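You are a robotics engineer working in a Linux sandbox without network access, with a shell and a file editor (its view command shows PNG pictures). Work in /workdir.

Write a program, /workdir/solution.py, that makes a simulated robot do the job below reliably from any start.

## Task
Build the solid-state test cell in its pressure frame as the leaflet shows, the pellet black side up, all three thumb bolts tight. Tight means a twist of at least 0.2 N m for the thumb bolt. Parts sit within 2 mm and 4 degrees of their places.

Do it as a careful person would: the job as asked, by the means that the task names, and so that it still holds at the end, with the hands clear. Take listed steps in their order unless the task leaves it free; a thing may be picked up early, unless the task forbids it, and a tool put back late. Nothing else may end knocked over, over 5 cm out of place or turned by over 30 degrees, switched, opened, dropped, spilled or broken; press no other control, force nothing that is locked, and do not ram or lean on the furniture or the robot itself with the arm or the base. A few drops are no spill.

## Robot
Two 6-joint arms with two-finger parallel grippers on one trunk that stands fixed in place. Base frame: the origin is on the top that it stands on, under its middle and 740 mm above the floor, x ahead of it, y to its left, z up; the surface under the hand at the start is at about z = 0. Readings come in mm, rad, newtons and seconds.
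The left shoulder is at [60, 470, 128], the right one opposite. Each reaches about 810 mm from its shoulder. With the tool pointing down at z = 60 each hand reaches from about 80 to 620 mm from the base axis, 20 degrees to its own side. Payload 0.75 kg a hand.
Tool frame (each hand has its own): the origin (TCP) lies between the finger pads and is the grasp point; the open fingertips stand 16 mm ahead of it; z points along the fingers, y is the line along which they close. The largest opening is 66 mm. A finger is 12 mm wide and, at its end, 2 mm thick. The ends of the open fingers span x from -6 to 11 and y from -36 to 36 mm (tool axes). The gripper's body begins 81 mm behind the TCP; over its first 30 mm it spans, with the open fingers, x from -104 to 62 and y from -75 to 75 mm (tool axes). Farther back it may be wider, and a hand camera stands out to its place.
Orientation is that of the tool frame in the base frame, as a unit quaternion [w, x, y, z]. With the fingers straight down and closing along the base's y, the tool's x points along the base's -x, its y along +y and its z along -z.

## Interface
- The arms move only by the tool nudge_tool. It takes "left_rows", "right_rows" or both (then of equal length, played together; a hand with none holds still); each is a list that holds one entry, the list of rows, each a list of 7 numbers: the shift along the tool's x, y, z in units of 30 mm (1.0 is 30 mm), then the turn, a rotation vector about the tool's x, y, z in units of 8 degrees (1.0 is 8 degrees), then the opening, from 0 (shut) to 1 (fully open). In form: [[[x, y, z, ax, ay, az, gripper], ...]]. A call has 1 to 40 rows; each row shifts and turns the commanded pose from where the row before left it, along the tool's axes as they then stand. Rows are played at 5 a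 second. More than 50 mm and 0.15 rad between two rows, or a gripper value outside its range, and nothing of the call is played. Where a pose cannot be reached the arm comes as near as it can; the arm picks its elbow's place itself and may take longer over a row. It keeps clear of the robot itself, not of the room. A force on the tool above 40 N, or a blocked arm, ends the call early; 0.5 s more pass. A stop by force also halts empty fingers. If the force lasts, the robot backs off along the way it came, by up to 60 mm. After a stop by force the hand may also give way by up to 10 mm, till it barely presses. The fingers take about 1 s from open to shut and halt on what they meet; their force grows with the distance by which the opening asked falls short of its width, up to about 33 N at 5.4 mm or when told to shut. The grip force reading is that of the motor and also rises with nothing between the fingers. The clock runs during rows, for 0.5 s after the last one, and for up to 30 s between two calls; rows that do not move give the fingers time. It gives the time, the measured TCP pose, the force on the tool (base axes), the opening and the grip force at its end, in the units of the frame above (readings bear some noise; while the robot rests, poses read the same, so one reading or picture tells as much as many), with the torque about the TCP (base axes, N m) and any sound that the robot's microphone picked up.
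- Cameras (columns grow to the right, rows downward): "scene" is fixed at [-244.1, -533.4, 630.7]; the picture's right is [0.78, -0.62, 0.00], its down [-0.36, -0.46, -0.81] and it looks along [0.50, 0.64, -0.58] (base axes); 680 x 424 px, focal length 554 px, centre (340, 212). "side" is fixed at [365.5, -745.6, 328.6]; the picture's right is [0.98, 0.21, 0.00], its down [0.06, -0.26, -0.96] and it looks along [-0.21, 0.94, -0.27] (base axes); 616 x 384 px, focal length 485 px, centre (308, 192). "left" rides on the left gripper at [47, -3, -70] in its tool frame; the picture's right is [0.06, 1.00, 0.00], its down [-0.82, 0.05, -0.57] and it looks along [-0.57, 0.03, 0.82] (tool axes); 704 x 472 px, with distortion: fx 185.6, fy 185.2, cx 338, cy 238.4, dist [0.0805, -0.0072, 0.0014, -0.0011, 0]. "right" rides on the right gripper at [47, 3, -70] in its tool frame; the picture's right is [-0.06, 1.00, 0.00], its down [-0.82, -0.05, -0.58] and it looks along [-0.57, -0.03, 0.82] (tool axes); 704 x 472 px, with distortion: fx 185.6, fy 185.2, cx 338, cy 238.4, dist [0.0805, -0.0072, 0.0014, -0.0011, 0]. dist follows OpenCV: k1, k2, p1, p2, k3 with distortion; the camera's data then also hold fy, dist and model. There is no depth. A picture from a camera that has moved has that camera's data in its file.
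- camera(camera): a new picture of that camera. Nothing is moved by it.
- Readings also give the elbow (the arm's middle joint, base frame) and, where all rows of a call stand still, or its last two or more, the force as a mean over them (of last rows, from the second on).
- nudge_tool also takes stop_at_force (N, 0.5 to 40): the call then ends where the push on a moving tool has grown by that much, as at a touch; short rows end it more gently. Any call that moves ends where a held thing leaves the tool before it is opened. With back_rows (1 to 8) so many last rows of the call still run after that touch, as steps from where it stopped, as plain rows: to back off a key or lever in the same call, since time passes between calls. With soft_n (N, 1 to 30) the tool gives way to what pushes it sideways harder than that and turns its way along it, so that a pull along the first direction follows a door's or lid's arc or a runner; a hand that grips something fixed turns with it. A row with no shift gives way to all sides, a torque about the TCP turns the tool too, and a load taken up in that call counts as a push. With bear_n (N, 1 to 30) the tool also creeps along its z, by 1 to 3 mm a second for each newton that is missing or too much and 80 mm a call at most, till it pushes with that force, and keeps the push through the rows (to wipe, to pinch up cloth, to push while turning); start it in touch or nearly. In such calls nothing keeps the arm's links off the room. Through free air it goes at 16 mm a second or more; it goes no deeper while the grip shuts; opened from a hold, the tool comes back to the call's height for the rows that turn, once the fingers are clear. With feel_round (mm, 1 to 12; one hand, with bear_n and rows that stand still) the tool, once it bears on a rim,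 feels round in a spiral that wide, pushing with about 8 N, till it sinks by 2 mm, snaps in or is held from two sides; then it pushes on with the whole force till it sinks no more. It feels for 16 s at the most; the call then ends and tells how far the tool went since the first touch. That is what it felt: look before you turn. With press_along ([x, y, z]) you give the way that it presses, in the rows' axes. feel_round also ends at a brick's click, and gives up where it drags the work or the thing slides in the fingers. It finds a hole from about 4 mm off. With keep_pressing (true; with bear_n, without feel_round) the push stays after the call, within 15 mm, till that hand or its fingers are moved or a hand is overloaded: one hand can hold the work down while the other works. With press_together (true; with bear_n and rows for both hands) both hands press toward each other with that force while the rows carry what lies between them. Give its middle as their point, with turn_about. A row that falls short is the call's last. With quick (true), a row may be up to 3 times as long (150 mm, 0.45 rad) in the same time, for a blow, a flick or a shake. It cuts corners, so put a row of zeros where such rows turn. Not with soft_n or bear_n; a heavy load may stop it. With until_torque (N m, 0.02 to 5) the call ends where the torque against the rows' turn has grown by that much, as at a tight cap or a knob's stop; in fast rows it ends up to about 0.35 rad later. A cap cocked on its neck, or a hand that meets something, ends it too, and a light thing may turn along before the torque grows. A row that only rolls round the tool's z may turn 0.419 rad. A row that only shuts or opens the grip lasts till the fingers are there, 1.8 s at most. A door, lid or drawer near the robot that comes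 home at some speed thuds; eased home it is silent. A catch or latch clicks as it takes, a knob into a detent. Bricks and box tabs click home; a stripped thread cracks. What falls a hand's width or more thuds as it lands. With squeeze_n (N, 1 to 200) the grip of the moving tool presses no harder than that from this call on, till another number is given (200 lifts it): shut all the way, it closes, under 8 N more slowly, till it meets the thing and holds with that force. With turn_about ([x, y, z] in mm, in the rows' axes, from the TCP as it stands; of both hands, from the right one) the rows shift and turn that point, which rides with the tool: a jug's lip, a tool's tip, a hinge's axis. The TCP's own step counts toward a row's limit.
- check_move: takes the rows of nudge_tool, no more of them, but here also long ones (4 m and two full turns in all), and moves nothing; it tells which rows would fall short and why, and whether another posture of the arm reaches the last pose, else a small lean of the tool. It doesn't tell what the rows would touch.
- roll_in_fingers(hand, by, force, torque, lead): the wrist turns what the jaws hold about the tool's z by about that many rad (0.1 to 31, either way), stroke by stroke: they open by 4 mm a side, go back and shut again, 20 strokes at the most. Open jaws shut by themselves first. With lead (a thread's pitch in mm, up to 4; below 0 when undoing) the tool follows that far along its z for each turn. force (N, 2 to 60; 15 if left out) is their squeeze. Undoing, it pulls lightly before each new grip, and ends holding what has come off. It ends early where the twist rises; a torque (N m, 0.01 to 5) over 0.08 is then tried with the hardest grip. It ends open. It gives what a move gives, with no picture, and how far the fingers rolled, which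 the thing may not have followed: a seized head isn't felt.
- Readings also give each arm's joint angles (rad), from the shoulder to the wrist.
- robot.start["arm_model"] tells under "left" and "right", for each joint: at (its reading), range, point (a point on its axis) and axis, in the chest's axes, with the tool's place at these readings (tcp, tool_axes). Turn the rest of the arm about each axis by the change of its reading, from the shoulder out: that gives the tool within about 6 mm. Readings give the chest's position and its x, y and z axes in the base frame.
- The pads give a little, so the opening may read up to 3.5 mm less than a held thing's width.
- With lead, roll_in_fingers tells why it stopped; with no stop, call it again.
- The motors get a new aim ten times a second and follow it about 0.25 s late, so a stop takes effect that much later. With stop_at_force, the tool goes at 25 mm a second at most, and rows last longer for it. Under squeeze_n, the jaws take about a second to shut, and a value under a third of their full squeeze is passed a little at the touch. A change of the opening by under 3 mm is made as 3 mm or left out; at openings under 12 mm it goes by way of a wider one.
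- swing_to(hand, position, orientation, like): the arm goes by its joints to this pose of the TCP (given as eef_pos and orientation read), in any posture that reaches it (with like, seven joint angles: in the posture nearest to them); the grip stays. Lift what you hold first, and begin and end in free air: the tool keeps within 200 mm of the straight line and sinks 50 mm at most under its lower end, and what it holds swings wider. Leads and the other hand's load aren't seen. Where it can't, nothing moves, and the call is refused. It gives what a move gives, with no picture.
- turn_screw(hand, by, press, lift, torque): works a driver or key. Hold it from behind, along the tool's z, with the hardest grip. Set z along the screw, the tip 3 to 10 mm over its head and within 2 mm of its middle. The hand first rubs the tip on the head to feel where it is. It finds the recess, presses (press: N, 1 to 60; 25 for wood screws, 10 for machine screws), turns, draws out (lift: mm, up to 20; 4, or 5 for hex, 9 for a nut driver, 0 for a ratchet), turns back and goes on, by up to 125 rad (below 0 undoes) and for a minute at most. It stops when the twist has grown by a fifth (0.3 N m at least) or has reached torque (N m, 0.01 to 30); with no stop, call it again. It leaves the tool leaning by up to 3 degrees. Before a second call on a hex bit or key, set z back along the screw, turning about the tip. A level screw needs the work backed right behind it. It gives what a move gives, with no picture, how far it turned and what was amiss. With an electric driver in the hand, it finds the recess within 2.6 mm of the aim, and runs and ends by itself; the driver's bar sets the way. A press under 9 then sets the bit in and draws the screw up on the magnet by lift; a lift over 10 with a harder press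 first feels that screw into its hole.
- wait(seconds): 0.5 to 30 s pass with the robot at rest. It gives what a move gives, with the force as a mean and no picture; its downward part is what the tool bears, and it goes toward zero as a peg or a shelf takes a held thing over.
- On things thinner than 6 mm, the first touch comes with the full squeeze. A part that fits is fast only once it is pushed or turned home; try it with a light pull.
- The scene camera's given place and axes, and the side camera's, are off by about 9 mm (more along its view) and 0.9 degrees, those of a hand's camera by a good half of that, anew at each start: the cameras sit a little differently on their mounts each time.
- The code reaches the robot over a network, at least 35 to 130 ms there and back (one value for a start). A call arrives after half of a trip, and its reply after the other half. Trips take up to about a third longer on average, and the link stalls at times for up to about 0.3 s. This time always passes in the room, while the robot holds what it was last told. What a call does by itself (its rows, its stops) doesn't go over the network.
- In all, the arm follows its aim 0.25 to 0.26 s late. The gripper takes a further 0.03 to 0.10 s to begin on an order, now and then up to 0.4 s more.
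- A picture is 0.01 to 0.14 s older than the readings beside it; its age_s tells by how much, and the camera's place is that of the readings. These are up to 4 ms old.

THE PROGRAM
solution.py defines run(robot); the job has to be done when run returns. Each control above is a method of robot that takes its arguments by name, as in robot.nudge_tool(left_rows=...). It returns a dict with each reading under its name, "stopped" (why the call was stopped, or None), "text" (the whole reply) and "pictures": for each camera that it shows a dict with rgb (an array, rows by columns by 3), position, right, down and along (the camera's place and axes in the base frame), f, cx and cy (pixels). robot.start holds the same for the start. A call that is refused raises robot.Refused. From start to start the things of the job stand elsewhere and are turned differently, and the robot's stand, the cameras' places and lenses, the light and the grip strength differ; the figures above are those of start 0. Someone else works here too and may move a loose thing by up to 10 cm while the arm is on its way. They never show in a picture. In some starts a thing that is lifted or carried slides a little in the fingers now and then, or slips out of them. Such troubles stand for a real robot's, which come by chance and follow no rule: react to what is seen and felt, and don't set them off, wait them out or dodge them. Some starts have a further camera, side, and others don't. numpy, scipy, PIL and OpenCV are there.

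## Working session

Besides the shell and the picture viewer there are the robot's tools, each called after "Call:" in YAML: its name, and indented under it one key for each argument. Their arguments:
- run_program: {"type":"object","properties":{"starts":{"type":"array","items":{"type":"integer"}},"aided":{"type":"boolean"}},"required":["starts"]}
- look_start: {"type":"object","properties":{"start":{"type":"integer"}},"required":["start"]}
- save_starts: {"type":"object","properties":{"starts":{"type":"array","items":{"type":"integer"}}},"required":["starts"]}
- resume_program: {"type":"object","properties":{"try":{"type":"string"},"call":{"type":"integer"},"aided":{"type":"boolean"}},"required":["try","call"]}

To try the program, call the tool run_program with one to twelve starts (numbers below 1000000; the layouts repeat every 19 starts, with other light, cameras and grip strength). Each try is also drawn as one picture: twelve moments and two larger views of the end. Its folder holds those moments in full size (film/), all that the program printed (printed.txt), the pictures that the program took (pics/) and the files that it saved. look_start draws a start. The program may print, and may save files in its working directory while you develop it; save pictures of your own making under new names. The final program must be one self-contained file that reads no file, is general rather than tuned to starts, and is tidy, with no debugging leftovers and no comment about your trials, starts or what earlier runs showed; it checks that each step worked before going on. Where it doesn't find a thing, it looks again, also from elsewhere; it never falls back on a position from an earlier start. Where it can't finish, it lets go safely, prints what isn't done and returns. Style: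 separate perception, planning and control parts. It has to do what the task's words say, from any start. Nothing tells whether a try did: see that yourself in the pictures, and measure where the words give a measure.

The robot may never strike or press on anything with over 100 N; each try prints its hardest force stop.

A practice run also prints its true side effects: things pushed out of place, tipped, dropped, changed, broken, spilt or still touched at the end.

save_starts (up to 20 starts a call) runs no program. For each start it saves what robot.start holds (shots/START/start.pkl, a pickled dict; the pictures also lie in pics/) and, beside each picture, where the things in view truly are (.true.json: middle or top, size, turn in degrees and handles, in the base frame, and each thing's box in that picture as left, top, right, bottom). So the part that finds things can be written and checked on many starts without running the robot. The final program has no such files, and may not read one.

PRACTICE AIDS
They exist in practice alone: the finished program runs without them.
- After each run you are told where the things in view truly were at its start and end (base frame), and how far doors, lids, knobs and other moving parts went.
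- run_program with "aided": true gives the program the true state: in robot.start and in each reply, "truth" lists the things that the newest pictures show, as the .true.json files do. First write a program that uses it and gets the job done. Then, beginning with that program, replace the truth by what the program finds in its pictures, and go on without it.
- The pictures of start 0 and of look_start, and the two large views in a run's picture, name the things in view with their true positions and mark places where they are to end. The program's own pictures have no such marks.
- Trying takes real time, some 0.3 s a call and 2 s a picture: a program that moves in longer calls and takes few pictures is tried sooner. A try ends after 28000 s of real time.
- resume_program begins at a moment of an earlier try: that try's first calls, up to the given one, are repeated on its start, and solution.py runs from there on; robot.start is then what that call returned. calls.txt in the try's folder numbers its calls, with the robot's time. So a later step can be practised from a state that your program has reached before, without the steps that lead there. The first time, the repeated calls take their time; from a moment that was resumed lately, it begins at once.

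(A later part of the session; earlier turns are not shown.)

```bash
cd /workdir && cat src/80_control.py src/85_scout.py
```

```text
# =====================================================================
# Control: moving the soft arms
# =====================================================================

class Link:
    """The robot and its latest readings."""

    def __init__(self, robot):
        self.robot, self.readings = robot, robot.start

    def call(self, name, **arguments):
        try:
            reply = getattr(self.robot, name)(**arguments)
        except self.robot.Refused as refusal:
            raise Trouble("%s was refused: %s" % (name, refusal))
        if "left_eef_pos" in reply:
            self.readings = reply
        return reply


class Arm:
    """Each joint rests anywhere within a friction band about its aim, so the aim is set off to make up for it."""

    SAG = np.array([0.0, -1.88, -1.8, -9.0, -7.0, 0.0]) * TICK          # per N m of the arm's weight
    BAND = np.array([2.8, 2.2, 4.4, 0.6, 0.2, 2.2]) * TICK
    LEARNING = np.array([0.4, 0.4, 0.4, 0.2, 0.2, 0.3])
    STUCK = np.array([1.5, 0.9, 1.3, 0.0, 0.0, 3.0]) * TICK               # a joint this near is left alone

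    def __init__(self, link, side, world):
        self.link, self.side, start = link, side, link.readings
        self.kinematics = Kinematics(start["arm_model"][side], np.array(start["chest position"]))
        mount = self.kinematics.forward(self.angles).inverse() @ camera_pose(start["pictures"][side])
        self.calibration = Calibration(self.kinematics, mount)
        self.planner = Planner(self.calibration, world)
        world.add_arm(self.kinematics.shoulder)
        self.aimed, self.bias = self.angles, np.zeros(6)
        self.grip, self.hold, self.slipped = OPEN, None, False

    def reading(self, name):
        return self.link.readings[self.side + "_" + name]

    @property
    def angles(self):
        """The joint readings, refined by the finer reading of the TCP."""
        a = np.array(self.reading("joint angles"))[JOINTS] * self.kinematics.signs
        tcp = self.kinematics.forward(a).p
        slopes = self.kinematics.jacobian(a, tcp)[:3]
        return a + slopes.T @ np.linalg.solve(slopes @ slopes.T + 400.0 ** 2 * np.eye(3), self.reading("eef_pos") - tcp)

    @property
    def tool(self):
        return self.calibration.tool(self.angles)

    @property
    def opening(self):
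        return self.reading("opening")

    def look(self):
        data = self.link.call("camera", camera=self.side)["pictures"][self.side]
        picture = Picture(data, self.angles, self.tool, self.calibration.mount, self.opening)
        picture.mask_fingers()
        return picture

    def aim(self, goal, way):
        """The aim that brings the joints to goal when they come the given way (-1 to 1 each)."""
        weight = self.kinematics.weight_torque(goal)
        band = self.BAND + [0.0, 0.8 * TICK * abs(weight[1]), 0.0, 0.0, 0.0, 0.0]
        aim = goal + self.SAG * weight + band * way + self.bias
        aim[0] = np.clip(aim[0], self.kinematics.low[0], self.kinematics.high[0])
        return aim

    def joints_for(self, tool):
        goal = self.calibration.angles_for(tool)
        if goal[2] < self.kinematics.low[2] - 0.04:
            raise Trouble("a pose is out of the %s arm's reach" % self.side)
        return goal

    def swing(self, aim):
        pose = self.kinematics.forward(aim)
        try:
            reply = self.link.call("swing_to", hand=self.side, position=pose.p.tolist(),
                                   orientation=np.roll(Rotation.from_matrix(pose.R).as_quat(), 1).tolist(),
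                                   like=np.insert(aim * self.kinematics.signs, 2, 0.0).tolist())
        except Trouble:
            return self.play(np.linspace(self.aimed, aim, int(np.abs(aim - self.aimed).max() / 0.05) + 2)[1:])
        self.aimed = aim
        self.check(reply)

    def play(self, aims, **options):
        for first in range(0, len(aims), 40):
            rows, pose = [], self.kinematics.forward(self.aimed)
            for aim in aims[first:first + 40]:
                step = pose.inverse() @ self.kinematics.forward(aim)
                rows.append(np.r_[step.p / 30, rotation_vector(step.R) / (8 * DEG), self.grip / OPEN].tolist())
                pose, self.aimed = pose @ step, aim
            self.check(self.link.call("nudge_tool", **{self.side + "_rows": [rows]}, **options))

    def check(self, reply):
        if reply["stopped"] or "out of reach" in reply["text"]:
            self.aimed = self.aim(self.angles, 0.0)
            self.slipped |= "left the tool" in (reply["stopped"] or "")
            raise Trouble("the %s arm was stopped: %s" % (self.side, reply["stopped"] or "out of reach"))

    def paced(self, path, speed):
        """Joint angles for each row along a path of joint angles, starting and ending gently."""
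        poses = [self.kinematics.forward(a) for a in path]
        changes = np.array([a.change_to(b) for a, b in zip(poses, poses[1:])])
        lengths = np.max([np.linalg.norm(changes[:, :3], axis=1), 250 * np.linalg.norm(changes[:, 3:], axis=1),
                          250 * np.abs(np.diff(path, axis=0)).max(axis=1)], axis=0)
        marks = np.r_[0.0, np.cumsum(lengths + 1e-6)]
        steps = np.ones(1) * speed / 5 * 0.35
        while steps.sum() < marks[-1]:
            count = np.arange(len(steps) + 1)
            steps = speed / 5 * np.minimum(0.35 * (1 + np.minimum(count, count[::-1])), 1.0)
        places = np.cumsum(steps) / steps.sum() * marks[-1]
        return np.array([np.interp(places, marks, joint) for joint in np.transpose(path)]).T

    def follow(self, legs, speed):
        """Along legs of tool poses, at speed mm a second."""
        goals = [self.angles]
        for leg in legs:
            goals += list(self.paced([goals[-1]] + [self.joints_for(tool) for tool in leg], speed))
        aims = [self.aim(goal, np.clip((goal - before) / TICK, -1, 1)) for before, goal in zip(goals, goals[1:])]
        self.play(aims)
        self.swing(aims[-1])

    def travel(self, goal):
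        legs = self.planner.route(self.tool, goal, self.opening, self.hold)
        if legs is None:
            raise Trouble("no clear way for the %s arm" % self.side)
        if legs:
            self.follow(legs, 150.0 if self.hold is None else 120.0)

    def glide(self, goal, speed=50.0):
        self.follow([straight(self.tool, goal)], speed)

    def rise(self, height):
        """Straight up, as far as the arm reaches."""
        way = list(takewhile(lambda tool: self.planner.reaches(tool, -0.05), straight(self.tool, self.tool.shifted(UP * height), 3.0)))
        if way and height > 0.5:
            self.follow([way], 50.0)

    def relax(self):
        """Stops pressing on whatever the hand touches."""
        self.swing(self.aim(self.angles, 0.0))

    def step(self, tool, point=PINCH, press=0.0, learn=True):
        """One short move that brings a point of the tool to where that pose has it, pressing down with press N.

        The wrist, which has little friction, makes up for the joints that are left alone."""
        goal, now = self.joints_for(tool), self.angles
        slopes = self.kinematics.jacobian(goal, tool.apply(point))[:3]
        way = np.sign(goal - now) * (np.abs(goal - now) > self.STUCK)
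        left = (goal - now) * (way == 0)
        goal -= left
        wrist = slopes[:, 3:5]
        goal[3:5] += np.linalg.solve(wrist.T @ wrist + 40.0 ** 2 * np.eye(2), wrist.T @ (slopes @ left))
        torque = -1e-3 * press * slopes[2]
        if press:
            way[1:3] = np.sign(torque[1:3])
        self.swing(self.aim(goal, way) - self.SAG * torque)
        if learn:
            change = self.LEARNING * np.abs(way) * np.clip(goal - self.angles, -4 * TICK, 4 * TICK)
            self.bias = np.clip(self.bias + change, -6 * TICK, 6 * TICK)

    def miss(self, tool, point):
        return self.tool.apply(point) - tool.apply(point)

    def settle(self, tool, tolerance, point=PINCH, tries=7, height_tolerance=1.3):
        """Corrects until the given point of the tool is where that pose has it."""
        for _ in range(tries):
            miss = self.miss(tool, point)
            if np.hypot(miss[0], miss[1]) < tolerance and abs(miss[2]) < height_tolerance:
                return
            if np.linalg.norm(miss) > 12.0 or self.reading("force")[2] > 12.0:
                raise Trouble("the %s hand is held back by something" % self.side)
            self.step(tool, point)

    def lower(self, tool, point, stride=1.3):
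        """Down to a pose in short steps, or until something bears the hand. Returns the height that is left."""
        pressing, free = 0.0, [0.5]
        while True:
            height, force = self.miss(tool, point)[2], self.reading("force")[2]
            if height < 0.4 or pressing > 10.0 or (pressing >= 3.0 and force - np.median(free) > 3.5):
                return height
            drop = min(stride, height) if not pressing else 0.3
            self.step(tool.shifted(UP * (height - drop)), point, pressing, learn=False)
            sunk = height - self.miss(tool, point)[2]
            if sunk < 0.45:
                pressing += 1.5
            else:
                pressing = max(0.0, pressing - 1.5 * sunk)
                free.append(self.reading("force")[2])

    def feel_floor(self, tool, point=PINCH):
        """Down till the hand is borne, as expected at this pose. Returns how much higher it was."""
        self.glide(tool.shifted(UP * 5.0))
        return self.lower(tool.shifted(-UP * 6.0), point) - 6.0

    def set_fingers(self, opening):
        self.grip = float(np.clip(opening, 0.0, OPEN))
        self.play([self.aimed] * 2, squeeze_n=200.0)

    def shut_fingers(self, squeeze, opening=0.0):
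        """With so many N, or else just to an opening."""
        self.grip, self.slipped = opening, False
        self.play([self.aimed] * 6, squeeze_n=200.0 if opening else squeeze)

    @property
    def gripped(self):
        """The fingers stand as wide as the held part."""
        return self.hold is not None and not self.slipped and -4.0 < self.opening - self.hold.kind.width < 1.5

    def turn(self, way, torque):
        """Along tool poses about an upright axis. True if a twist of this many N m ended it."""
        goals = [self.joints_for(tool) for tool in way]
        aims = [self.aim(goal, np.clip((goal - before) / TICK, -1, 1)) for before, goal in zip([self.angles] + goals, goals)]
        try:
            self.play(aims, until_torque=torque)
        except Trouble:
            if "torque" not in (self.link.readings["stopped"] or ""):
                raise
            return True
        if abs(wrap(self.tool.yaw - way[-1].yaw)) < 0.15:
            return False
        self.relax()
        return True


# =====================================================================
# Control: looking for things
# =====================================================================

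SURE = 0.5          # a search has found its thing from this support on


def make_room(arms, working=None):
    """Parks every arm but the working one."""
    for arm in arms:
        if arm is not working and np.linalg.norm(arm.tool.p - arm.planner.parking.p) > 60:
            arm.travel(arm.planner.parking)


class Scout:
    """Moves the hand cameras about, and keeps the world and the arms' calibrations up to date."""

    def __init__(self, arms, world):
        self.arms, self.world, self.taken = arms, world, []

    def visit(self, arm, tools):
        make_room(self.arms, arm)
        if arm.hold is None and arm.grip < OPEN:
            arm.set_fingers(OPEN)
        pictures = []
        for tool in tools:
            if arm.planner.route(arm.tool, tool, arm.opening, arm.hold) is not None:
                arm.travel(tool)
                pictures.append(arm.look())
        return pictures

    def survey(self):
        """Finds everything on the table, and the arms' errors."""
        for arm in self.arms:
            self.see_fingers(arm)
        for round_ in range(3):
            for arm in self.arms:
                self.taken += [(arm.calibration, picture) for picture in self.visit(arm, arm.planner.overview(round_))]
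            self.take_stock()
            if len(self.world.things) == len(LEAFLET_STEPS) and LEAFLET in self.world.fixtures:
                break
        if self.world.base is None or RACK not in self.world.fixtures:
            raise Trouble("the frame's base or the rack can't be found")
        for arm in reversed(self.arms):
            self.taken += [(arm.calibration, picture) for picture in self.visit(arm, arm.planner.base_views())]
        self.calibrate(8.0, 3.0)
        for thing in self.world.things:
            fit = recognise(self.pictures, thing.kind.shape, thing.pose, self.world.solids([thing]))
            thing.pose = fit.pose if fit.support > SURE else thing.pose
        self.world.clutter, self.taken = clutter(self.pictures), []

    @property
    def pictures(self):
        return [picture for _, picture in self.taken]

    def see_fingers(self, arm):
        for opening in (40.0, OPEN):
            arm.set_fingers(opening)
            picture = arm.look()
            fit = find_fingertips(picture)
            if fit.support > 0.6:
                arm.calibration.note_fingers(picture, fit)
        calibrate([arm.calibration], Pose(CENTRE))

    def calibrate(self, *searches):
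        """Sights the base anew in all pictures, ever more narrowly, and fits the arms' errors to that."""
        for reach in searches:
            for arm in self.arms:
                arm.calibration.base_sightings = []
            blockers = self.world.blockers(self.world.base.p, [BASE])
            for calibration, picture in self.taken:
                fit = fit_pose(picture, BASE, self.world.base, [0.6 * reach] * 3 + [0.015 + 0.0015 * reach] * 3, reach, blockers)
                if fit.support > 0.7 and fit.support * fit.points > 60:
                    calibration.note_base(picture, fit)
            self.solve()

    def solve(self):
        self.world.move_base(calibrate([arm.calibration for arm in self.arms], self.world.base))
        for calibration, picture in self.taken:
            picture.tool, picture.mount = calibration.tool(picture.angles), calibration.mount
            picture.mask_fingers()

    def take_stock(self):
        world, pictures = self.world, self.pictures
        if world.base is None:
            for picture, fit in spot_base(pictures):
                self.taken[pictures.index(picture)][0].note_base(picture, fit)
                world.move_base(fit.pose)
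            if world.base is None:
                return
            self.solve()
        self.calibrate(35.0, 15.0, 5.0)
        world.move_base(orient(pictures, world.base, 90 * DEG, [(SOCKET, place) for place in BOLT_PLACES]))
        for holder, contents in CONTENTS.items():
            fit = Fit(None) if holder in world.fixtures else search(pictures, holder, TABLE, world.solids())
            if fit.support > SURE:
                pose = orient(pictures, fit.pose, 180 * DEG, [(kind.shape, place) for kind, place in contents])
                world.fixtures[holder] = pose
                world.things += [Thing(kind, pose @ Pose(place), holder) for kind, place in contents]
        fit = search_leaflet(pictures, world.solids([LEAFLET]))
        if fit.support > SURE:
            world.fixtures[LEAFLET] = fit.pose
        for kind in LOOSE:
            if not any(thing.kind is kind for thing in world.things):
                fit = search(pictures, kind.shape, TABLE, world.solids())
                if fit.support > SURE:
                    world.things.append(Thing(kind, fit.pose))

    def look_round(self, point, distance, count):
        """Pictures of the place round a point, by the arm that has the better views."""
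        arms = [arm for arm in self.arms if arm.hold is not None] or self.arms
        views = [(arm, arm.planner.viewpoints(point, distance, count, OPEN, arm.hold)) for arm in arms]
        arm, tools = max(views, key=lambda view: len(view[1]) - apart(view[0].tool.p, point) / 1000)
        return self.visit(arm, tools)

    def search_rounds(self, point):
        """Ever more pictures and wider regions round a point."""
        pictures = self.look_round(at_height(point, 20.0), 230.0, 3)
        yield pictures, around(point, 150.0)
        for round_ in range(2):
            for arm in self.arms:
                pictures = pictures + self.visit(arm, arm.planner.overview(round_))
            yield pictures, TABLE

    def find_base(self):
        world = self.world
        for pictures, region in self.search_rounds(world.base.p):
            fit = search(pictures, BASE, region, world.solids([BASE] + [thing for thing in world.things if thing.fitted]))
            if fit.support > SURE:
                world.move_base(Pose(fit.pose.p, rot_z(world.base.yaw + wrap(fit.pose.yaw - world.base.yaw, 90 * DEG))))
                return
        raise Trouble("the base can't be found again")

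    def find(self, thing, near):
        """Looks for a part that was moved or has fallen, first near a point."""
        for pictures, region in self.search_rounds(near):
            if thing.holder is not None:
                self.follow_holder(pictures, thing.holder, region)
            if self.locate(pictures, thing, region):
                return
        raise Trouble("the %s can't be found" % thing.kind.name)

    def follow_holder(self, pictures, holder, region):
        world, before = self.world, self.world.fixtures[holder]
        fit = search(pictures, holder, region, world.solids([holder] + [t for t in world.things if t.holder is holder]))
        if fit.support > SURE and apart(fit.pose.p, before.p) > 5.0:
            world.move_holder(holder, Pose(fit.pose.p, rot_z(before.yaw + wrap(fit.pose.yaw - before.yaw, 180 * DEG))))

    def locate(self, pictures, thing, region):
        """Where the part was before, else standing elsewhere, else fallen over; each has to show clearly better."""
        shape, solids = thing.kind.shape, self.world.solids([thing])
        floors = {0.0} | {float(round(pose.p[2] + other.height)) for other, pose in solids
                          if isinstance(other, Slab) or apart(pose.p, self.world.base.p) < 5}
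        best = before = recognise(pictures, shape, thing.pose, solids)
        for method in (search,) if thing.kind.thin else (search, search_fallen):
            if best.support < 0.85:
                fit = best_of(method(pictures, shape, region, solids, floor) for floor in floors)
                best = fit if fit.support > best.support + 0.1 * (best.support > SURE) else best
        if best.support > SURE:
            thing.pose, thing.holder = best.pose, thing.holder if best is before else None
        return best.support > SURE
```

Call:
run_program:
  starts: [4,9,23,28,0,1,2,3,5,7]
  aided: true

```text
start 4: the program crashed; ended at 351 s after 235 calls; force stops 0; side effects: none; picture: runs/026_start4/film.png
truly, at the start (base frame, mm): pressure frame base middle [210.0, -86.0, 11.0], turned 147.0 degrees; white insulator cup middle [186.0, 81.0, 7.0], turned -14.0 degrees; steel piston middle [192.0, 316.0, 19.0], turned -7.0 degrees; seal ring middle [273.0, 89.0, 24.0], turned -91.0 degrees; cell body middle [-49.0, 221.0, 19.0], turned 150.0 degrees; steel jacket middle [74.0, 168.0, 12.0], turned -168.0 degrees; cell pellet middle [274.0, 133.0, 25.0], turned -91.0 degrees; seal ring middle [272.0, 43.0, 24.0], turned -91.0 degrees; brass piston middle [159.0, 165.0, 12.0], turned -6.0 degrees; black insulator cap middle [410.0, -360.0, 7.0], turned 177.0 degrees; pressure plate middle [-74.0, -165.0, 14.0], turned -109.0 degrees; spacer sleeve middle [232.0, -226.0, 54.0], turned -99.0 degrees; spacer sleeve middle [224.0, -278.0, 54.0], turned -99.0 degrees; spacer sleeve middle [215.0, -329.0, 54.0], turned -99.0 degrees; thumb bolt middle [278.0, -234.0, 63.0], turned -99.0 degrees; thumb bolt middle [271.0, -287.0, 63.0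], turned -99.0 degrees
truly, at the end (base frame, mm): pressure frame base middle [210.0, -86.0, 11.0], turned 147.0 degrees; white insulator cup middle [186.0, 81.0, 7.0], turned -14.0 degrees; steel piston middle [192.0, 316.0, 19.0], turned -7.0 degrees; seal ring middle [273.0, 89.0, 24.0], turned -91.0 degrees; cell body middle [-49.0, 221.0, 19.0], turned 150.0 degrees; steel jacket middle [74.0, 168.0, 12.0], turned -168.0 degrees; cell pellet middle [274.0, 133.0, 25.0], turned -91.0 degrees; seal ring middle [272.0, 43.0, 24.0], turned -91.0 degrees; brass piston middle [159.0, 165.0, 12.0], turned -6.0 degrees; black insulator cap middle [410.0, -360.0, 7.0], turned 177.0 degrees; pressure plate middle [-23.0, -188.0, 14.0], turned -108.0 degrees; spacer sleeve middle [232.0, -226.0, 54.0], turned -107.0 degrees; spacer sleeve middle [224.0, -277.0, 54.0], turned -99.0 degrees; spacer sleeve middle [215.0, -329.0, 54.0], turned -99.0 degrees; thumb bolt middle [278.0, -234.0, 63.0], turned -99.0 degrees; thumb bolt middle [271.0, -287.0, 63.0], turned -99.0 degrees
Traceback (most recent call last):
  File "solution.py", line 2511, in run
    try: _run(robot); note('END')
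         ~~~~^^^^^^^
  File "solution.py", line 2453, in run
    job.build()
    ~~~~~~~~~^^
  File "solution.py", line 2538, in build
    j.persist(step); return
    ~~~~~~~~~^^^^^^
  File "solution.py", line 2364, in persist
    if step(*arguments):
       ~~~~^^^^^^^^^^^^
  File "solution.py", line 2537, in step
    f=plan_fetch(j.arms,w,part,w.base@Pose(UP*k.seat)); j.fitter.take(f.grip); j.fitter.set_down(f.grip.arm,f.place,f.tool(f.place)); return True
                                                                      ^^^^^^
AttributeError: 'NoneType' object has no attribute 'grip'

start 9: the program ran to its end; ended at 355 s after 228 calls; force stops 0; side effects: none; picture: runs/026_start9/film.png
truly, at the start (base frame, mm): pressure frame base middle [154.0, -108.0, 11.0], turned -153.0 degrees; white insulator cup middle [-72.0, -84.0, 7.0], turned -55.0 degrees; steel piston middle [-20.0, 182.0, 19.0], turned -12.0 degrees; seal ring middle [271.0, 113.0, 24.0], turned -123.0 degrees; cell body middle [112.0, 31.0, 19.0], turned 114.0 degrees; steel jacket middle [292.0, -43.0, 12.0], turned -162.0 degrees; cell pellet middle [295.0, 150.0, 25.0], turned -123.0 degrees; seal ring middle [246.0, 74.0, 24.0], turned -123.0 degrees; brass piston middle [466.0, 100.0, 12.0], turned 166.0 degrees; black insulator cap middle [357.0, -233.0, 7.0], turned 158.0 degrees; pressure plate middle [4.0, -306.0, 14.0], turned -52.0 degrees; spacer sleeve middle [254.0, -355.0, 54.0], turned -102.0 degrees; spacer sleeve middle [244.0, -406.0, 54.0], turned -102.0 degrees; spacer sleeve middle [233.0, -457.0, 54.0], turned -102.0 degrees; thumb bolt middle [300.0, -365.0, 63.0], turned -102.0 degrees; thumb bolt middle [291.0, -417.0, 63.0], turned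 -102.0 degrees
truly, at the end (base frame, mm): pressure frame base middle [154.0, -108.0, 11.0], turned -153.0 degrees; white insulator cup middle [126.0, -248.0, 7.0], turned -28.0 degrees; steel piston middle [-20.0, 182.0, 19.0], turned -12.0 degrees; seal ring middle [271.0, 113.0, 24.0], turned -123.0 degrees; cell body middle [112.0, 31.0, 19.0], turned 114.0 degrees; steel jacket middle [292.0, -43.0, 12.0], turned -162.0 degrees; cell pellet middle [295.0, 150.0, 25.0], turned -123.0 degrees; seal ring middle [246.0, 74.0, 24.0], turned -123.0 degrees; brass piston middle [466.0, 100.0, 12.0], turned 166.0 degrees; black insulator cap middle [357.0, -233.0, 7.0], turned 158.0 degrees; pressure plate middle [4.0, -306.0, 14.0], turned -52.0 degrees; spacer sleeve middle [253.0, -356.0, 54.0], turned -102.0 degrees; spacer sleeve middle [243.0, -407.0, 54.0], turned -101.0 degrees; spacer sleeve middle [234.0, -458.0, 54.0], turned -101.0 degrees; thumb bolt middle [298.0, -365.0, 63.0], turned -101.0 degrees; thumb bolt middle [291.0, -417.0, 63.0], turned -101.0 degrees

start 23: the program crashed; ended at 328 s after 219 calls; force stops 0; side effects: none; picture: runs/026_start23/film.png
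truly, at the start (base frame, mm): pressure frame base middle [210.0, -86.0, 11.0], turned 146.0 degrees; white insulator cup middle [186.0, 81.0, 7.0], turned -14.0 degrees; steel piston middle [192.0, 316.0, 19.0], turned -7.0 degrees; seal ring middle [273.0, 89.0, 24.0], turned -91.0 degrees; cell body middle [-49.0, 221.0, 19.0], turned 150.0 degrees; steel jacket middle [74.0, 168.0, 12.0], turned -168.0 degrees; cell pellet middle [274.0, 133.0, 25.0], turned -91.0 degrees; seal ring middle [272.0, 43.0, 24.0], turned -91.0 degrees; brass piston middle [159.0, 165.0, 12.0], turned -6.0 degrees; black insulator cap middle [410.0, -360.0, 7.0], turned 177.0 degrees; pressure plate middle [-74.0, -165.0, 14.0], turned -109.0 degrees; spacer sleeve middle [232.0, -226.0, 54.0], turned -99.0 degrees; spacer sleeve middle [224.0, -278.0, 54.0], turned -99.0 degrees; spacer sleeve middle [215.0, -329.0, 54.0], turned -99.0 degrees; thumb bolt middle [278.0, -234.0, 63.0], turned -99.0 degrees; thumb bolt middle [271.0, -287.0, 63.0], turned -99.0 degrees
truly, at the end (base frame, mm): pressure frame base middle [210.0, -86.0, 11.0], turned 146.0 degrees; white insulator cup middle [186.0, 81.0, 7.0], turned -14.0 degrees; steel piston middle [192.0, 316.0, 19.0], turned -7.0 degrees; seal ring middle [273.0, 89.0, 24.0], turned -91.0 degrees; cell body middle [-49.0, 221.0, 19.0], turned 150.0 degrees; steel jacket middle [74.0, 168.0, 12.0], turned -168.0 degrees; cell pellet middle [274.0, 133.0, 25.0], turned -91.0 degrees; seal ring middle [272.0, 43.0, 24.0], turned -91.0 degrees; brass piston middle [159.0, 165.0, 12.0], turned -6.0 degrees; black insulator cap middle [410.0, -360.0, 7.0], turned 177.0 degrees; pressure plate middle [-22.0, -193.0, 14.0], turned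 -109.0 degrees; spacer sleeve middle [232.0, -226.0, 54.0], turned -107.0 degrees; spacer sleeve middle [224.0, -278.0, 54.0], turned -99.0 degrees; spacer sleeve middle [215.0, -329.0, 54.0], turned -99.0 degrees; thumb bolt middle [278.0, -234.0, 63.0], turned -99.0 degrees; thumb bolt middle [271.0, -287.0, 63.0], turned -99.0 degrees
Traceback (most recent call last):
  File "solution.py", line 2511, in run
    try: _run(robot); note('END')
         ~~~~^^^^^^^
  File "solution.py", line 2453, in run
    job.build()
    ~~~~~~~~~^^
  File "solution.py", line 2538, in build
    j.persist(step); return
    ~~~~~~~~~^^^^^^
  File "solution.py", line 2364, in persist
    if step(*arguments):
       ~~~~^^^^^^^^^^^^
  File "solution.py", line 2537, in step
    f=plan_fetch(j.arms,w,part,w.base@Pose(UP*k.seat)); j.fitter.take(f.grip); j.fitter.set_down(f.grip.arm,f.place,f.tool(f.place)); return True
                                                                      ^^^^^^
AttributeError: 'NoneType' object has no attribute 'grip'

start 28: the program ran to its end; ended at 366 s after 237 calls; force stops 0; side effects: none; picture: runs/026_start28/film.png
truly, at the start (base frame, mm): pressure frame base middle [154.0, -108.0, 11.0], turned -153.0 degrees; white insulator cup middle [-72.0, -84.0, 7.0], turned -55.0 degrees; steel piston middle [-20.0, 182.0, 19.0], turned -12.0 degrees; seal ring middle [271.0, 113.0, 24.0], turned -123.0 degrees; cell body middle [112.0, 31.0, 19.0], turned 114.0 degrees; steel jacket middle [292.0, -43.0, 12.0], turned -162.0 degrees; cell pellet middle [295.0, 150.0, 25.0], turned -123.0 degrees; seal ring middle [246.0, 74.0, 24.0], turned -123.0 degrees; brass piston middle [466.0, 100.0, 12.0], turned 166.0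 degrees; black insulator cap middle [357.0, -233.0, 7.0], turned 158.0 degrees; pressure plate middle [4.0, -306.0, 14.0], turned -52.0 degrees; spacer sleeve middle [254.0, -355.0, 54.0], turned -102.0 degrees; spacer sleeve middle [244.0, -406.0, 54.0], turned -102.0 degrees; spacer sleeve middle [233.0, -457.0, 54.0], turned -102.0 degrees; thumb bolt middle [300.0, -365.0, 63.0], turned -102.0 degrees; thumb bolt middle [291.0, -417.0, 63.0], turned -102.0 degrees
truly, at the end (base frame, mm): pressure frame base middle [154.0, -108.0, 11.0], turned -153.0 degrees; white insulator cup middle [129.0, -248.0, 7.0], turned -39.0 degrees; steel piston middle [-20.0, 182.0, 19.0], turned -12.0 degrees; seal ring middle [271.0, 113.0, 24.0], turned -123.0 degrees; cell body middle [112.0, 31.0, 19.0], turned 114.0 degrees; steel jacket middle [292.0, -43.0, 12.0], turned -162.0 degrees; cell pellet middle [295.0, 150.0, 25.0], turned -123.0 degrees; seal ring middle [246.0, 74.0, 24.0], turned -123.0 degrees; brass piston middle [466.0, 100.0, 12.0], turned 166.0 degrees; black insulator cap middle [357.0, -233.0, 7.0], turned 158.0 degrees; pressure plate middle [4.0, -306.0, 14.0], turned -52.0 degrees; spacer sleeve middle [254.0, -356.0, 54.0], turned -112.0 degrees; spacer sleeve middle [244.0, -406.0, 54.0], turned -101.0 degrees; spacer sleeve middle [233.0, -457.0, 54.0], turned -101.0 degrees; thumb bolt middle [300.0, -365.0, 63.0], turned -101.0 degrees; thumb bolt middle [291.0, -417.0, 63.0], turned -101.0 degrees

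start 0: the program crashed; ended at 591 s after 339 calls; force stops 0; side effects: none; picture: runs/026_start0/film.png
truly, at the start (base frame, mm): pressure frame base middle [244.0, 105.0, 11.0], turned 1.0 degrees; white insulator cup middle [195.0, 322.0, 7.0], turned -180.0 degrees; steel piston middle [198.0, 261.0, 19.0], turned 146.0 degrees; seal ring middle [324.0, 256.0, 24.0], turned -91.0 degrees; cell body middle [-5.0, 295.0, 19.0], turned 170.0 degrees; steel jacket middle [136.0, -28.0, 12.0], turned 67.0 degrees; cell pellet middle [325.0, 300.0, 25.0], turned -91.0 degrees; seal ring middle [323.0, 210.0, 24.0], turned -91.0 degrees; brass piston middle [318.0, 545.0, 12.0], turned -144.0 degrees; black insulator cap middle [391.0, -222.0, 7.0], turned -67.0 degrees; pressure plate middle [111.0, -152.0, 14.0], turned -51.0 degrees; spacer sleeve middle [252.0, -25.0, 54.0], turned -87.0 degrees; spacer sleeve middle [255.0, -77.0, 54.0], turned -87.0 degrees; spacer sleeve middle [258.0, -129.0, 54.0], turned -87.0 degrees; thumb bolt middle [299.0, -23.0, 63.0], turned -87.0 degrees; thumb bolt middle [304.0, -76.0, 63.0], turned -87.0 degrees
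truly, at the end (base frame, mm): pressure frame base middle [244.0, 105.0, 11.0], turned 1.0 degrees; white insulator cup middle [195.0, 322.0, 7.0], turned -180.0 degrees; steel piston middle [198.0, 261.0, 19.0], turned 146.0 degrees; seal ring middle [324.0, 256.0, 24.0], turned -91.0 degrees; cell body middle [-5.0, 295.0, 19.0], turned 170.0 degrees; steel jacket middle [136.0, -28.0, 12.0], turned 67.0 degrees; cell pellet middle [325.0, 300.0, 25.0], turned -91.0 degrees; seal ring middle [323.0, 210.0, 24.0], turned -91.0 degrees; brass piston middle [319.0, 594.0, 12.0], turned 143.0 degrees; black insulator cap middle [391.0, -222.0, 7.0], turned -67.0 degrees; pressure plate middle [111.0, -152.0, 14.0], turned -51.0 degrees; spacer sleeve middle [252.0, 4.0, 34.0], turned -114.0 degrees; spacer sleeve middle [255.0, -77.0, 54.0], turned -87.0 degrees; spacer sleeve middle [258.0, -129.0, 54.0], turned -87.0 degrees; thumb bolt middle [299.0, -23.0, 63.0], turned -87.0 degrees; thumb bolt middle [304.0, -76.0, 63.0], turned -87.0 degrees
trouble: forced drop
trouble: the spacer sleeve is not where it was
trouble: the spacer sleeve is not where it was
trouble: the left arm was stopped: stopped in row 6 (left hand): the held thing left the tool; the commanded pose is now the measured one
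Traceback (most recent call last):
  File "solution.py", line 2511, in run
    try: _run(robot); note('END')
         ~~~~^^^^^^^
  File "solution.py", line 2453, in run
    job.build()
    ~~~~~~~~~^^
  File "solution.py", line 2552, in build
    try: j.persist(step)
         ~~~~~~~~~^^^^^^
  File "solution.py", line 2364, in persist
    if step(*arguments):
       ~~~~^^^^^^^^^^^^
  File "solution.py", line 2544, in step
    t=min(filter(None,[plan_transfer(j.arms,w,th,w.base@Pose(at_height(BOLT_PLACES[0],k.seat)),LEANS[:19]) for th in things]),key=lambda t:t.cost)
ValueError: min() iterable argument is empty

start 1: the program ran to its end; ended at 525 s after 296 calls; force stops 0; side effects: none; picture: runs/026_start1/film.png
truly, at the start (base frame, mm): pressure frame base middle [186.0, -66.0, 11.0], turned -82.0 degrees; white insulator cup middle [189.0, 56.0, 7.0], turned 18.0 degrees; steel piston middle [480.0, 173.0, 19.0], turned 80.0 degrees; seal ring middle [289.0, 118.0, 24.0], turned -99.0 degrees; cell body middle [397.0, 232.0, 19.0], turned 17.0 degrees; steel jacket middle [27.0, 134.0, 12.0], turned 56.0 degrees; cell pellet middle [296.0, 162.0, 25.0], turned -99.0 degrees; seal ring middle [282.0, 73.0, 24.0], turned -99.0 degrees; brass piston middle [203.0, 141.0, 12.0], turned -153.0 degrees; black insulator cap middle [300.0, -133.0, 7.0], turned 128.0 degrees; pressure plate middle [4.0, -272.0, 14.0], turned -81.0 degrees; spacer sleeve middle [177.0, -284.0, 54.0], turned -68.0 degrees; spacer sleeve middle [197.0, -332.0, 54.0], turned -68.0 degrees; spacer sleeve middle [216.0, -380.0, 54.0], turned -68.0 degrees; thumb bolt middle [221.0, -267.0, 63.0], turned -68.0 degrees; thumb bolt middle [242.0, -315.0,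 63.0], turned -68.0 degrees
truly, at the end (base frame, mm): pressure frame base middle [186.0, -66.0, 11.0], turned -82.0 degrees; white insulator cup middle [189.0, 56.0, 7.0], turned 18.0 degrees; steel piston middle [480.0, 173.0, 19.0], turned 80.0 degrees; seal ring middle [289.0, 118.0, 24.0], turned -99.0 degrees; cell body middle [397.0, 232.0, 19.0], turned 17.0 degrees; steel jacket middle [27.0, 134.0, 12.0], turned 56.0 degrees; cell pellet middle [296.0, 162.0, 25.0], turned -99.0 degrees; seal ring middle [282.0, 73.0, 24.0], turned -99.0 degrees; brass piston middle [174.0, 140.0, 12.0], turned -106.0 degrees; black insulator cap middle [300.0, -133.0, 7.0], turned 128.0 degrees; pressure plate middle [4.0, -272.0, 14.0], turned -81.0 degrees; spacer sleeve middle [177.0, -284.0, 54.0], turned -68.0 degrees; spacer sleeve middle [197.0, -332.0, 54.0], turned -68.0 degrees; spacer sleeve middle [259.0, -288.0, 46.0], turned -72.0 degrees; thumb bolt middle [221.0, -267.0, 63.0], turned -68.0 degrees; thumb bolt middle [242.0, -315.0, 63.0], turned -68.0 degrees
trouble: forced drop
trouble: forced drop
trouble: the brass piston is not where it was
trouble: the brass piston is not where it was
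trouble: the brass piston is not where it was
trouble: forced drop

start 2: the program ran to its end; ended at 543 s after 342 calls; force stops 0; side effects: none; picture: runs/026_start2/film.png
truly, at the start (base frame, mm): pressure frame base middle [210.0, 23.0, 11.0], turned -77.0 degrees; white insulator cup middle [164.0, 289.0, 7.0], turned 29.0 degrees; steel piston middle [454.0, 232.0, 19.0], turned 30.0 degrees; seal ring middle [300.0, 216.0, 24.0], turned -72.0 degrees; cell body middle [36.0, 155.0, 19.0], turned -61.0 degrees; steel jacket middle [373.0, 9.0, 12.0], turned 177.0 degrees; cell pellet middle [286.0, 257.0, 25.0], turned -72.0 degrees; seal ring middle [315.0, 172.0, 24.0], turned -72.0 degrees; brass piston middle [271.0, -115.0, 12.0], turned 139.0 degrees; black insulator cap middle [204.0, -120.0, 7.0], turned 102.0 degrees; pressure plate middle [9.0, -246.0, 14.0], turned 172.0 degrees; spacer sleeve middle [273.0, -213.0, 54.0], turned -78.0 degrees; spacer sleeve middle [283.0, -263.0, 54.0], turned -78.0 degrees; spacer sleeve middle [293.0, -314.0, 54.0], turned -78.0 degrees; thumb bolt middle [318.0, -204.0, 63.0], turned -78.0 degrees; thumb bolt middle [331.0, -255.0, 63.0], turned -78.0 degrees
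truly, at the end (base frame, mm): pressure frame base middle [210.0, 23.0, 11.0], turned -77.0 degrees; white insulator cup middle [164.0, 289.0, 7.0], turned 29.0 degrees; steel piston middle [454.0, 232.0, 19.0], turned 30.0 degrees; seal ring middle [300.0, 216.0, 24.0], turned -72.0 degrees; cell body middle [36.0, 155.0, 19.0], turned -61.0 degrees; steel jacket middle [373.0, 9.0, 12.0], turned 177.0 degrees; cell pellet middle [286.0, 257.0, 25.0], turned -72.0 degrees; seal ring middle [315.0, 172.0, 24.0], turned -72.0 degrees; brass piston middle [328.0, -54.0, 12.0], turned -96.0 degrees; black insulator cap middle [204.0, -120.0, 7.0], turned 102.0 degrees; pressure plate middle [9.0, -246.0, 14.0], turned 172.0 degrees; spacer sleeve middle [273.0, -213.0, 54.0], turned -78.0 degrees; spacer sleeve middle [283.0, -264.0, 54.0], turned -79.0 degrees; spacer sleeve middle [229.0, -236.0, 23.0], turned -90.0 degrees; thumb bolt middle [321.0, -202.0, 63.0], turned -78.0 degrees; thumb bolt middle [330.0, -256.0, 63.0], turned -78.0 degrees
trouble: forced drop
trouble: forced drop
trouble: the brass piston is not where it was
trouble: the right arm was stopped: stopped in row 6 (right hand): the held thing left the tool; the commanded pose is now the measured one
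trouble: forced drop

start 3: the program ran to its end; ended at 469 s after 297 calls; force stops 0; side effects: none; picture: runs/026_start3/film.png
truly, at the start (base frame, mm): pressure frame base middle [225.0, 6.0, 11.0], turned 49.0 degrees; white insulator cup middle [320.0, 415.0, 7.0], turned -26.0 degrees; steel piston middle [211.0, 314.0, 19.0], turned -75.0 degrees; seal ring middle [363.0, 198.0, 24.0], turned -99.0 degrees; cell body middle [195.0, 160.0, 19.0], turned 62.0 degrees; steel jacket middle [362.0, 51.0, 12.0], turned -13.0 degrees; cell pellet middle [370.0, 242.0, 25.0], turned -99.0 degrees; seal ring middle [355.0, 153.0, 24.0], turned -99.0 degrees; brass piston middle [526.0, 305.0, 12.0], turned 107.0 degrees; black insulator cap middle [358.0, -66.0, 7.0], turned -93.0 degrees; pressure plate middle [69.0, -268.0, 14.0], turned 82.0 degrees; spacer sleeve middle [272.0, -136.0, 54.0], turned -113.0 degrees; spacer sleeve middle [252.0, -184.0, 54.0], turned -113.0 degrees; spacer sleeve middle [231.0, -232.0, 54.0], turned -113.0 degrees; thumb bolt middle [315.0, -155.0, 63.0], turned -113.0 degrees; thumb bolt middle [296.0, -204.0, 63.0], turned -113.0 degrees
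truly, at the end (base frame, mm): pressure frame base middle [225.0, 6.0, 11.0], turned 49.0 degrees; white insulator cup middle [320.0, 415.0, 7.0], turned -26.0 degrees; steel piston middle [211.0, 314.0, 19.0], turned -75.0 degrees; seal ring middle [363.0, 198.0, 24.0], turned -99.0 degrees; cell body middle [195.0, 160.0, 19.0], turned 62.0 degrees; steel jacket middle [362.0, 51.0, 12.0], turned -13.0 degrees; cell pellet middle [370.0, 242.0, 25.0], turned -99.0 degrees; seal ring middle [355.0, 153.0, 24.0], turned -99.0 degrees; brass piston middle [303.0, 325.0, 12.0], turned -150.0 degrees; black insulator cap middle [358.0, -66.0, 7.0], turned -93.0 degrees; pressure plate middle [69.0, -268.0, 14.0], turned 82.0 degrees; spacer sleeve middle [247.0, -76.0, 46.0], turned -154.0 degrees; spacer sleeve middle [252.0, -184.0, 54.0], turned -113.0 degrees; spacer sleeve middle [231.0, -232.0, 54.0], turned -113.0 degrees; thumb bolt middle [315.0, -155.0, 63.0], turned -113.0 degrees; thumb bolt middle [296.0, -204.0, 63.0], turned -113.0 degrees
trouble: forced drop
trouble: forced drop
trouble: forced drop

start 5: the program ran to its end; ended at 629 s after 372 calls; force stops 0; side effects: none; picture: runs/026_start5/film.png
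truly, at the start (base frame, mm): pressure frame base middle [272.0, -32.0, 11.0], turned 102.0 degrees; white insulator cup middle [465.0, 249.0, 7.0], turned 84.0 degrees; steel piston middle [276.0, 159.0, 19.0], turned 139.0 degrees; seal ring middle [362.0, 171.0, 24.0], turned -98.0 degrees; cell body middle [88.0, -14.0, 19.0], turned 101.0 degrees; steel jacket middle [416.0, -26.0, 12.0], turned 80.0 degrees; cell pellet middle [368.0, 214.0, 25.0], turned -98.0 degrees; seal ring middle [356.0, 125.0, 24.0], turned -98.0 degrees; brass piston middle [360.0, 350.0, 12.0], turned 35.0 degrees; black insulator cap middle [195.0, -163.0, 7.0], turned -104.0 degrees; pressure plate middle [220.0, -365.0, 14.0], turned 133.0 degrees; spacer sleeve middle [352.0, -193.0, 54.0], turned -69.0 degrees; spacer sleeve middle [371.0, -242.0, 54.0], turned -69.0 degrees; spacer sleeve middle [389.0, -291.0, 54.0], turned -69.0 degrees; thumb bolt middle [396.0, -177.0, 63.0], turned -69.0 degrees; thumb bolt middle [417.0, -226.0, 63.0], turned -69.0 degrees
truly, at the end (base frame, mm): pressure frame base middle [272.0, -32.0, 11.0], turned 102.0 degrees; white insulator cup middle [465.0, 249.0, 7.0], turned 84.0 degrees; steel piston middle [276.0, 159.0, 19.0], turned 139.0 degrees; seal ring middle [362.0, 171.0, 24.0], turned -98.0 degrees; cell body middle [88.0, -14.0, 19.0], turned 101.0 degrees; steel jacket middle [416.0, -26.0, 12.0], turned 80.0 degrees; cell pellet middle [368.0, 214.0, 25.0], turned -98.0 degrees; seal ring middle [356.0, 125.0, 24.0], turned -98.0 degrees; brass piston middle [373.0, 307.0, 16.0], turned -8.0 degrees; black insulator cap middle [195.0, -163.0, 7.0], turned -104.0 degrees; pressure plate middle [220.0, -365.0, 14.0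], turned 133.0 degrees; spacer sleeve middle [351.0, -191.0, 54.0], turned -79.0 degrees; spacer sleeve middle [361.0, -242.0, 54.0], turned -78.0 degrees; spacer sleeve middle [378.0, -252.0, 37.0], turned -166.0 degrees; thumb bolt middle [398.0, -181.0, 63.0], turned -78.0 degrees; thumb bolt middle [461.0, -262.0, 25.0], turned 89.0 degrees
trouble: forced drop
trouble: the spacer sleeve is not where it was
trouble: forced drop
trouble: the brass piston is not where it was
trouble: the brass piston can't be found
trouble: the brass piston is not where it was
trouble: forced drop

start 7: the program ran to its end; ended at 483 s after 313 calls; force stops 0; side effects: none; picture: runs/026_start7/film.png
truly, at the start (base frame, mm): pressure frame base middle [284.0, 17.0, 11.0], turned 18.0 degrees; white insulator cup middle [163.0, 204.0, 7.0], turned -90.0 degrees; steel piston middle [46.0, 234.0, 19.0], turned 22.0 degrees; seal ring middle [319.0, 189.0, 24.0], turned -96.0 degrees; cell body middle [233.0, 276.0, 19.0], turned -80.0 degrees; steel jacket middle [406.0, -18.0, 12.0], turned 135.0 degrees; cell pellet middle [324.0, 233.0, 25.0], turned -96.0 degrees; seal ring middle [315.0, 144.0, 24.0], turned -96.0 degrees; brass piston middle [433.0, 380.0, 12.0], turned 176.0 degrees; black insulator cap middle [183.0, -143.0, 7.0], turned -101.0 degrees; pressure plate middle [241.0, -295.0, 14.0], turned 20.0 degrees; spacer sleeve middle [385.0, -119.0, 54.0], turned -92.0 degrees; spacer sleeve middle [383.0, -171.0, 54.0], turned -92.0 degrees; spacer sleeve middle [382.0, -223.0, 54.0], turned -92.0 degrees; thumb bolt middle [432.0, -121.0, 63.0], turned -92.0 degrees; thumb bolt middle [432.0, -174.0, 63.0], turned -92.0 degrees
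truly, at the end (base frame, mm): pressure frame base middle [284.0, 17.0, 11.0], turned 18.0 degrees; white insulator cup middle [163.0, 204.0, 7.0], turned -90.0 degrees; steel piston middle [46.0, 234.0, 19.0], turned 22.0 degrees; seal ring middle [319.0, 189.0, 24.0], turned -96.0 degrees; cell body middle [233.0, 276.0, 19.0], turned -80.0 degrees; steel jacket middle [406.0, -18.0, 12.0], turned 135.0 degrees; cell pellet middle [324.0, 233.0, 25.0], turned -96.0 degrees; seal ring middle [315.0, 144.0, 24.0], turned -96.0 degrees; brass piston middle [435.0, 318.0, 12.0], turned 166.0 degrees; black insulator cap middle [183.0, -143.0, 7.0], turned -101.0 degrees; pressure plate middle [241.0, -295.0, 14.0], turned 20.0 degrees; spacer sleeve middle [385.0, -120.0, 54.0], turned -92.0 degrees; spacer sleeve middle [382.0, -172.0, 54.0], turned -90.0 degrees; spacer sleeve middle [278.0, -117.0, 7.0], turned 82.0 degrees; thumb bolt middle [432.0, -122.0, 63.0], turned -92.0 degrees; thumb bolt middle [432.0, -171.0, 63.0], turned -93.0 degrees
trouble: forced drop
trouble: forced drop
trouble: forced drop
```

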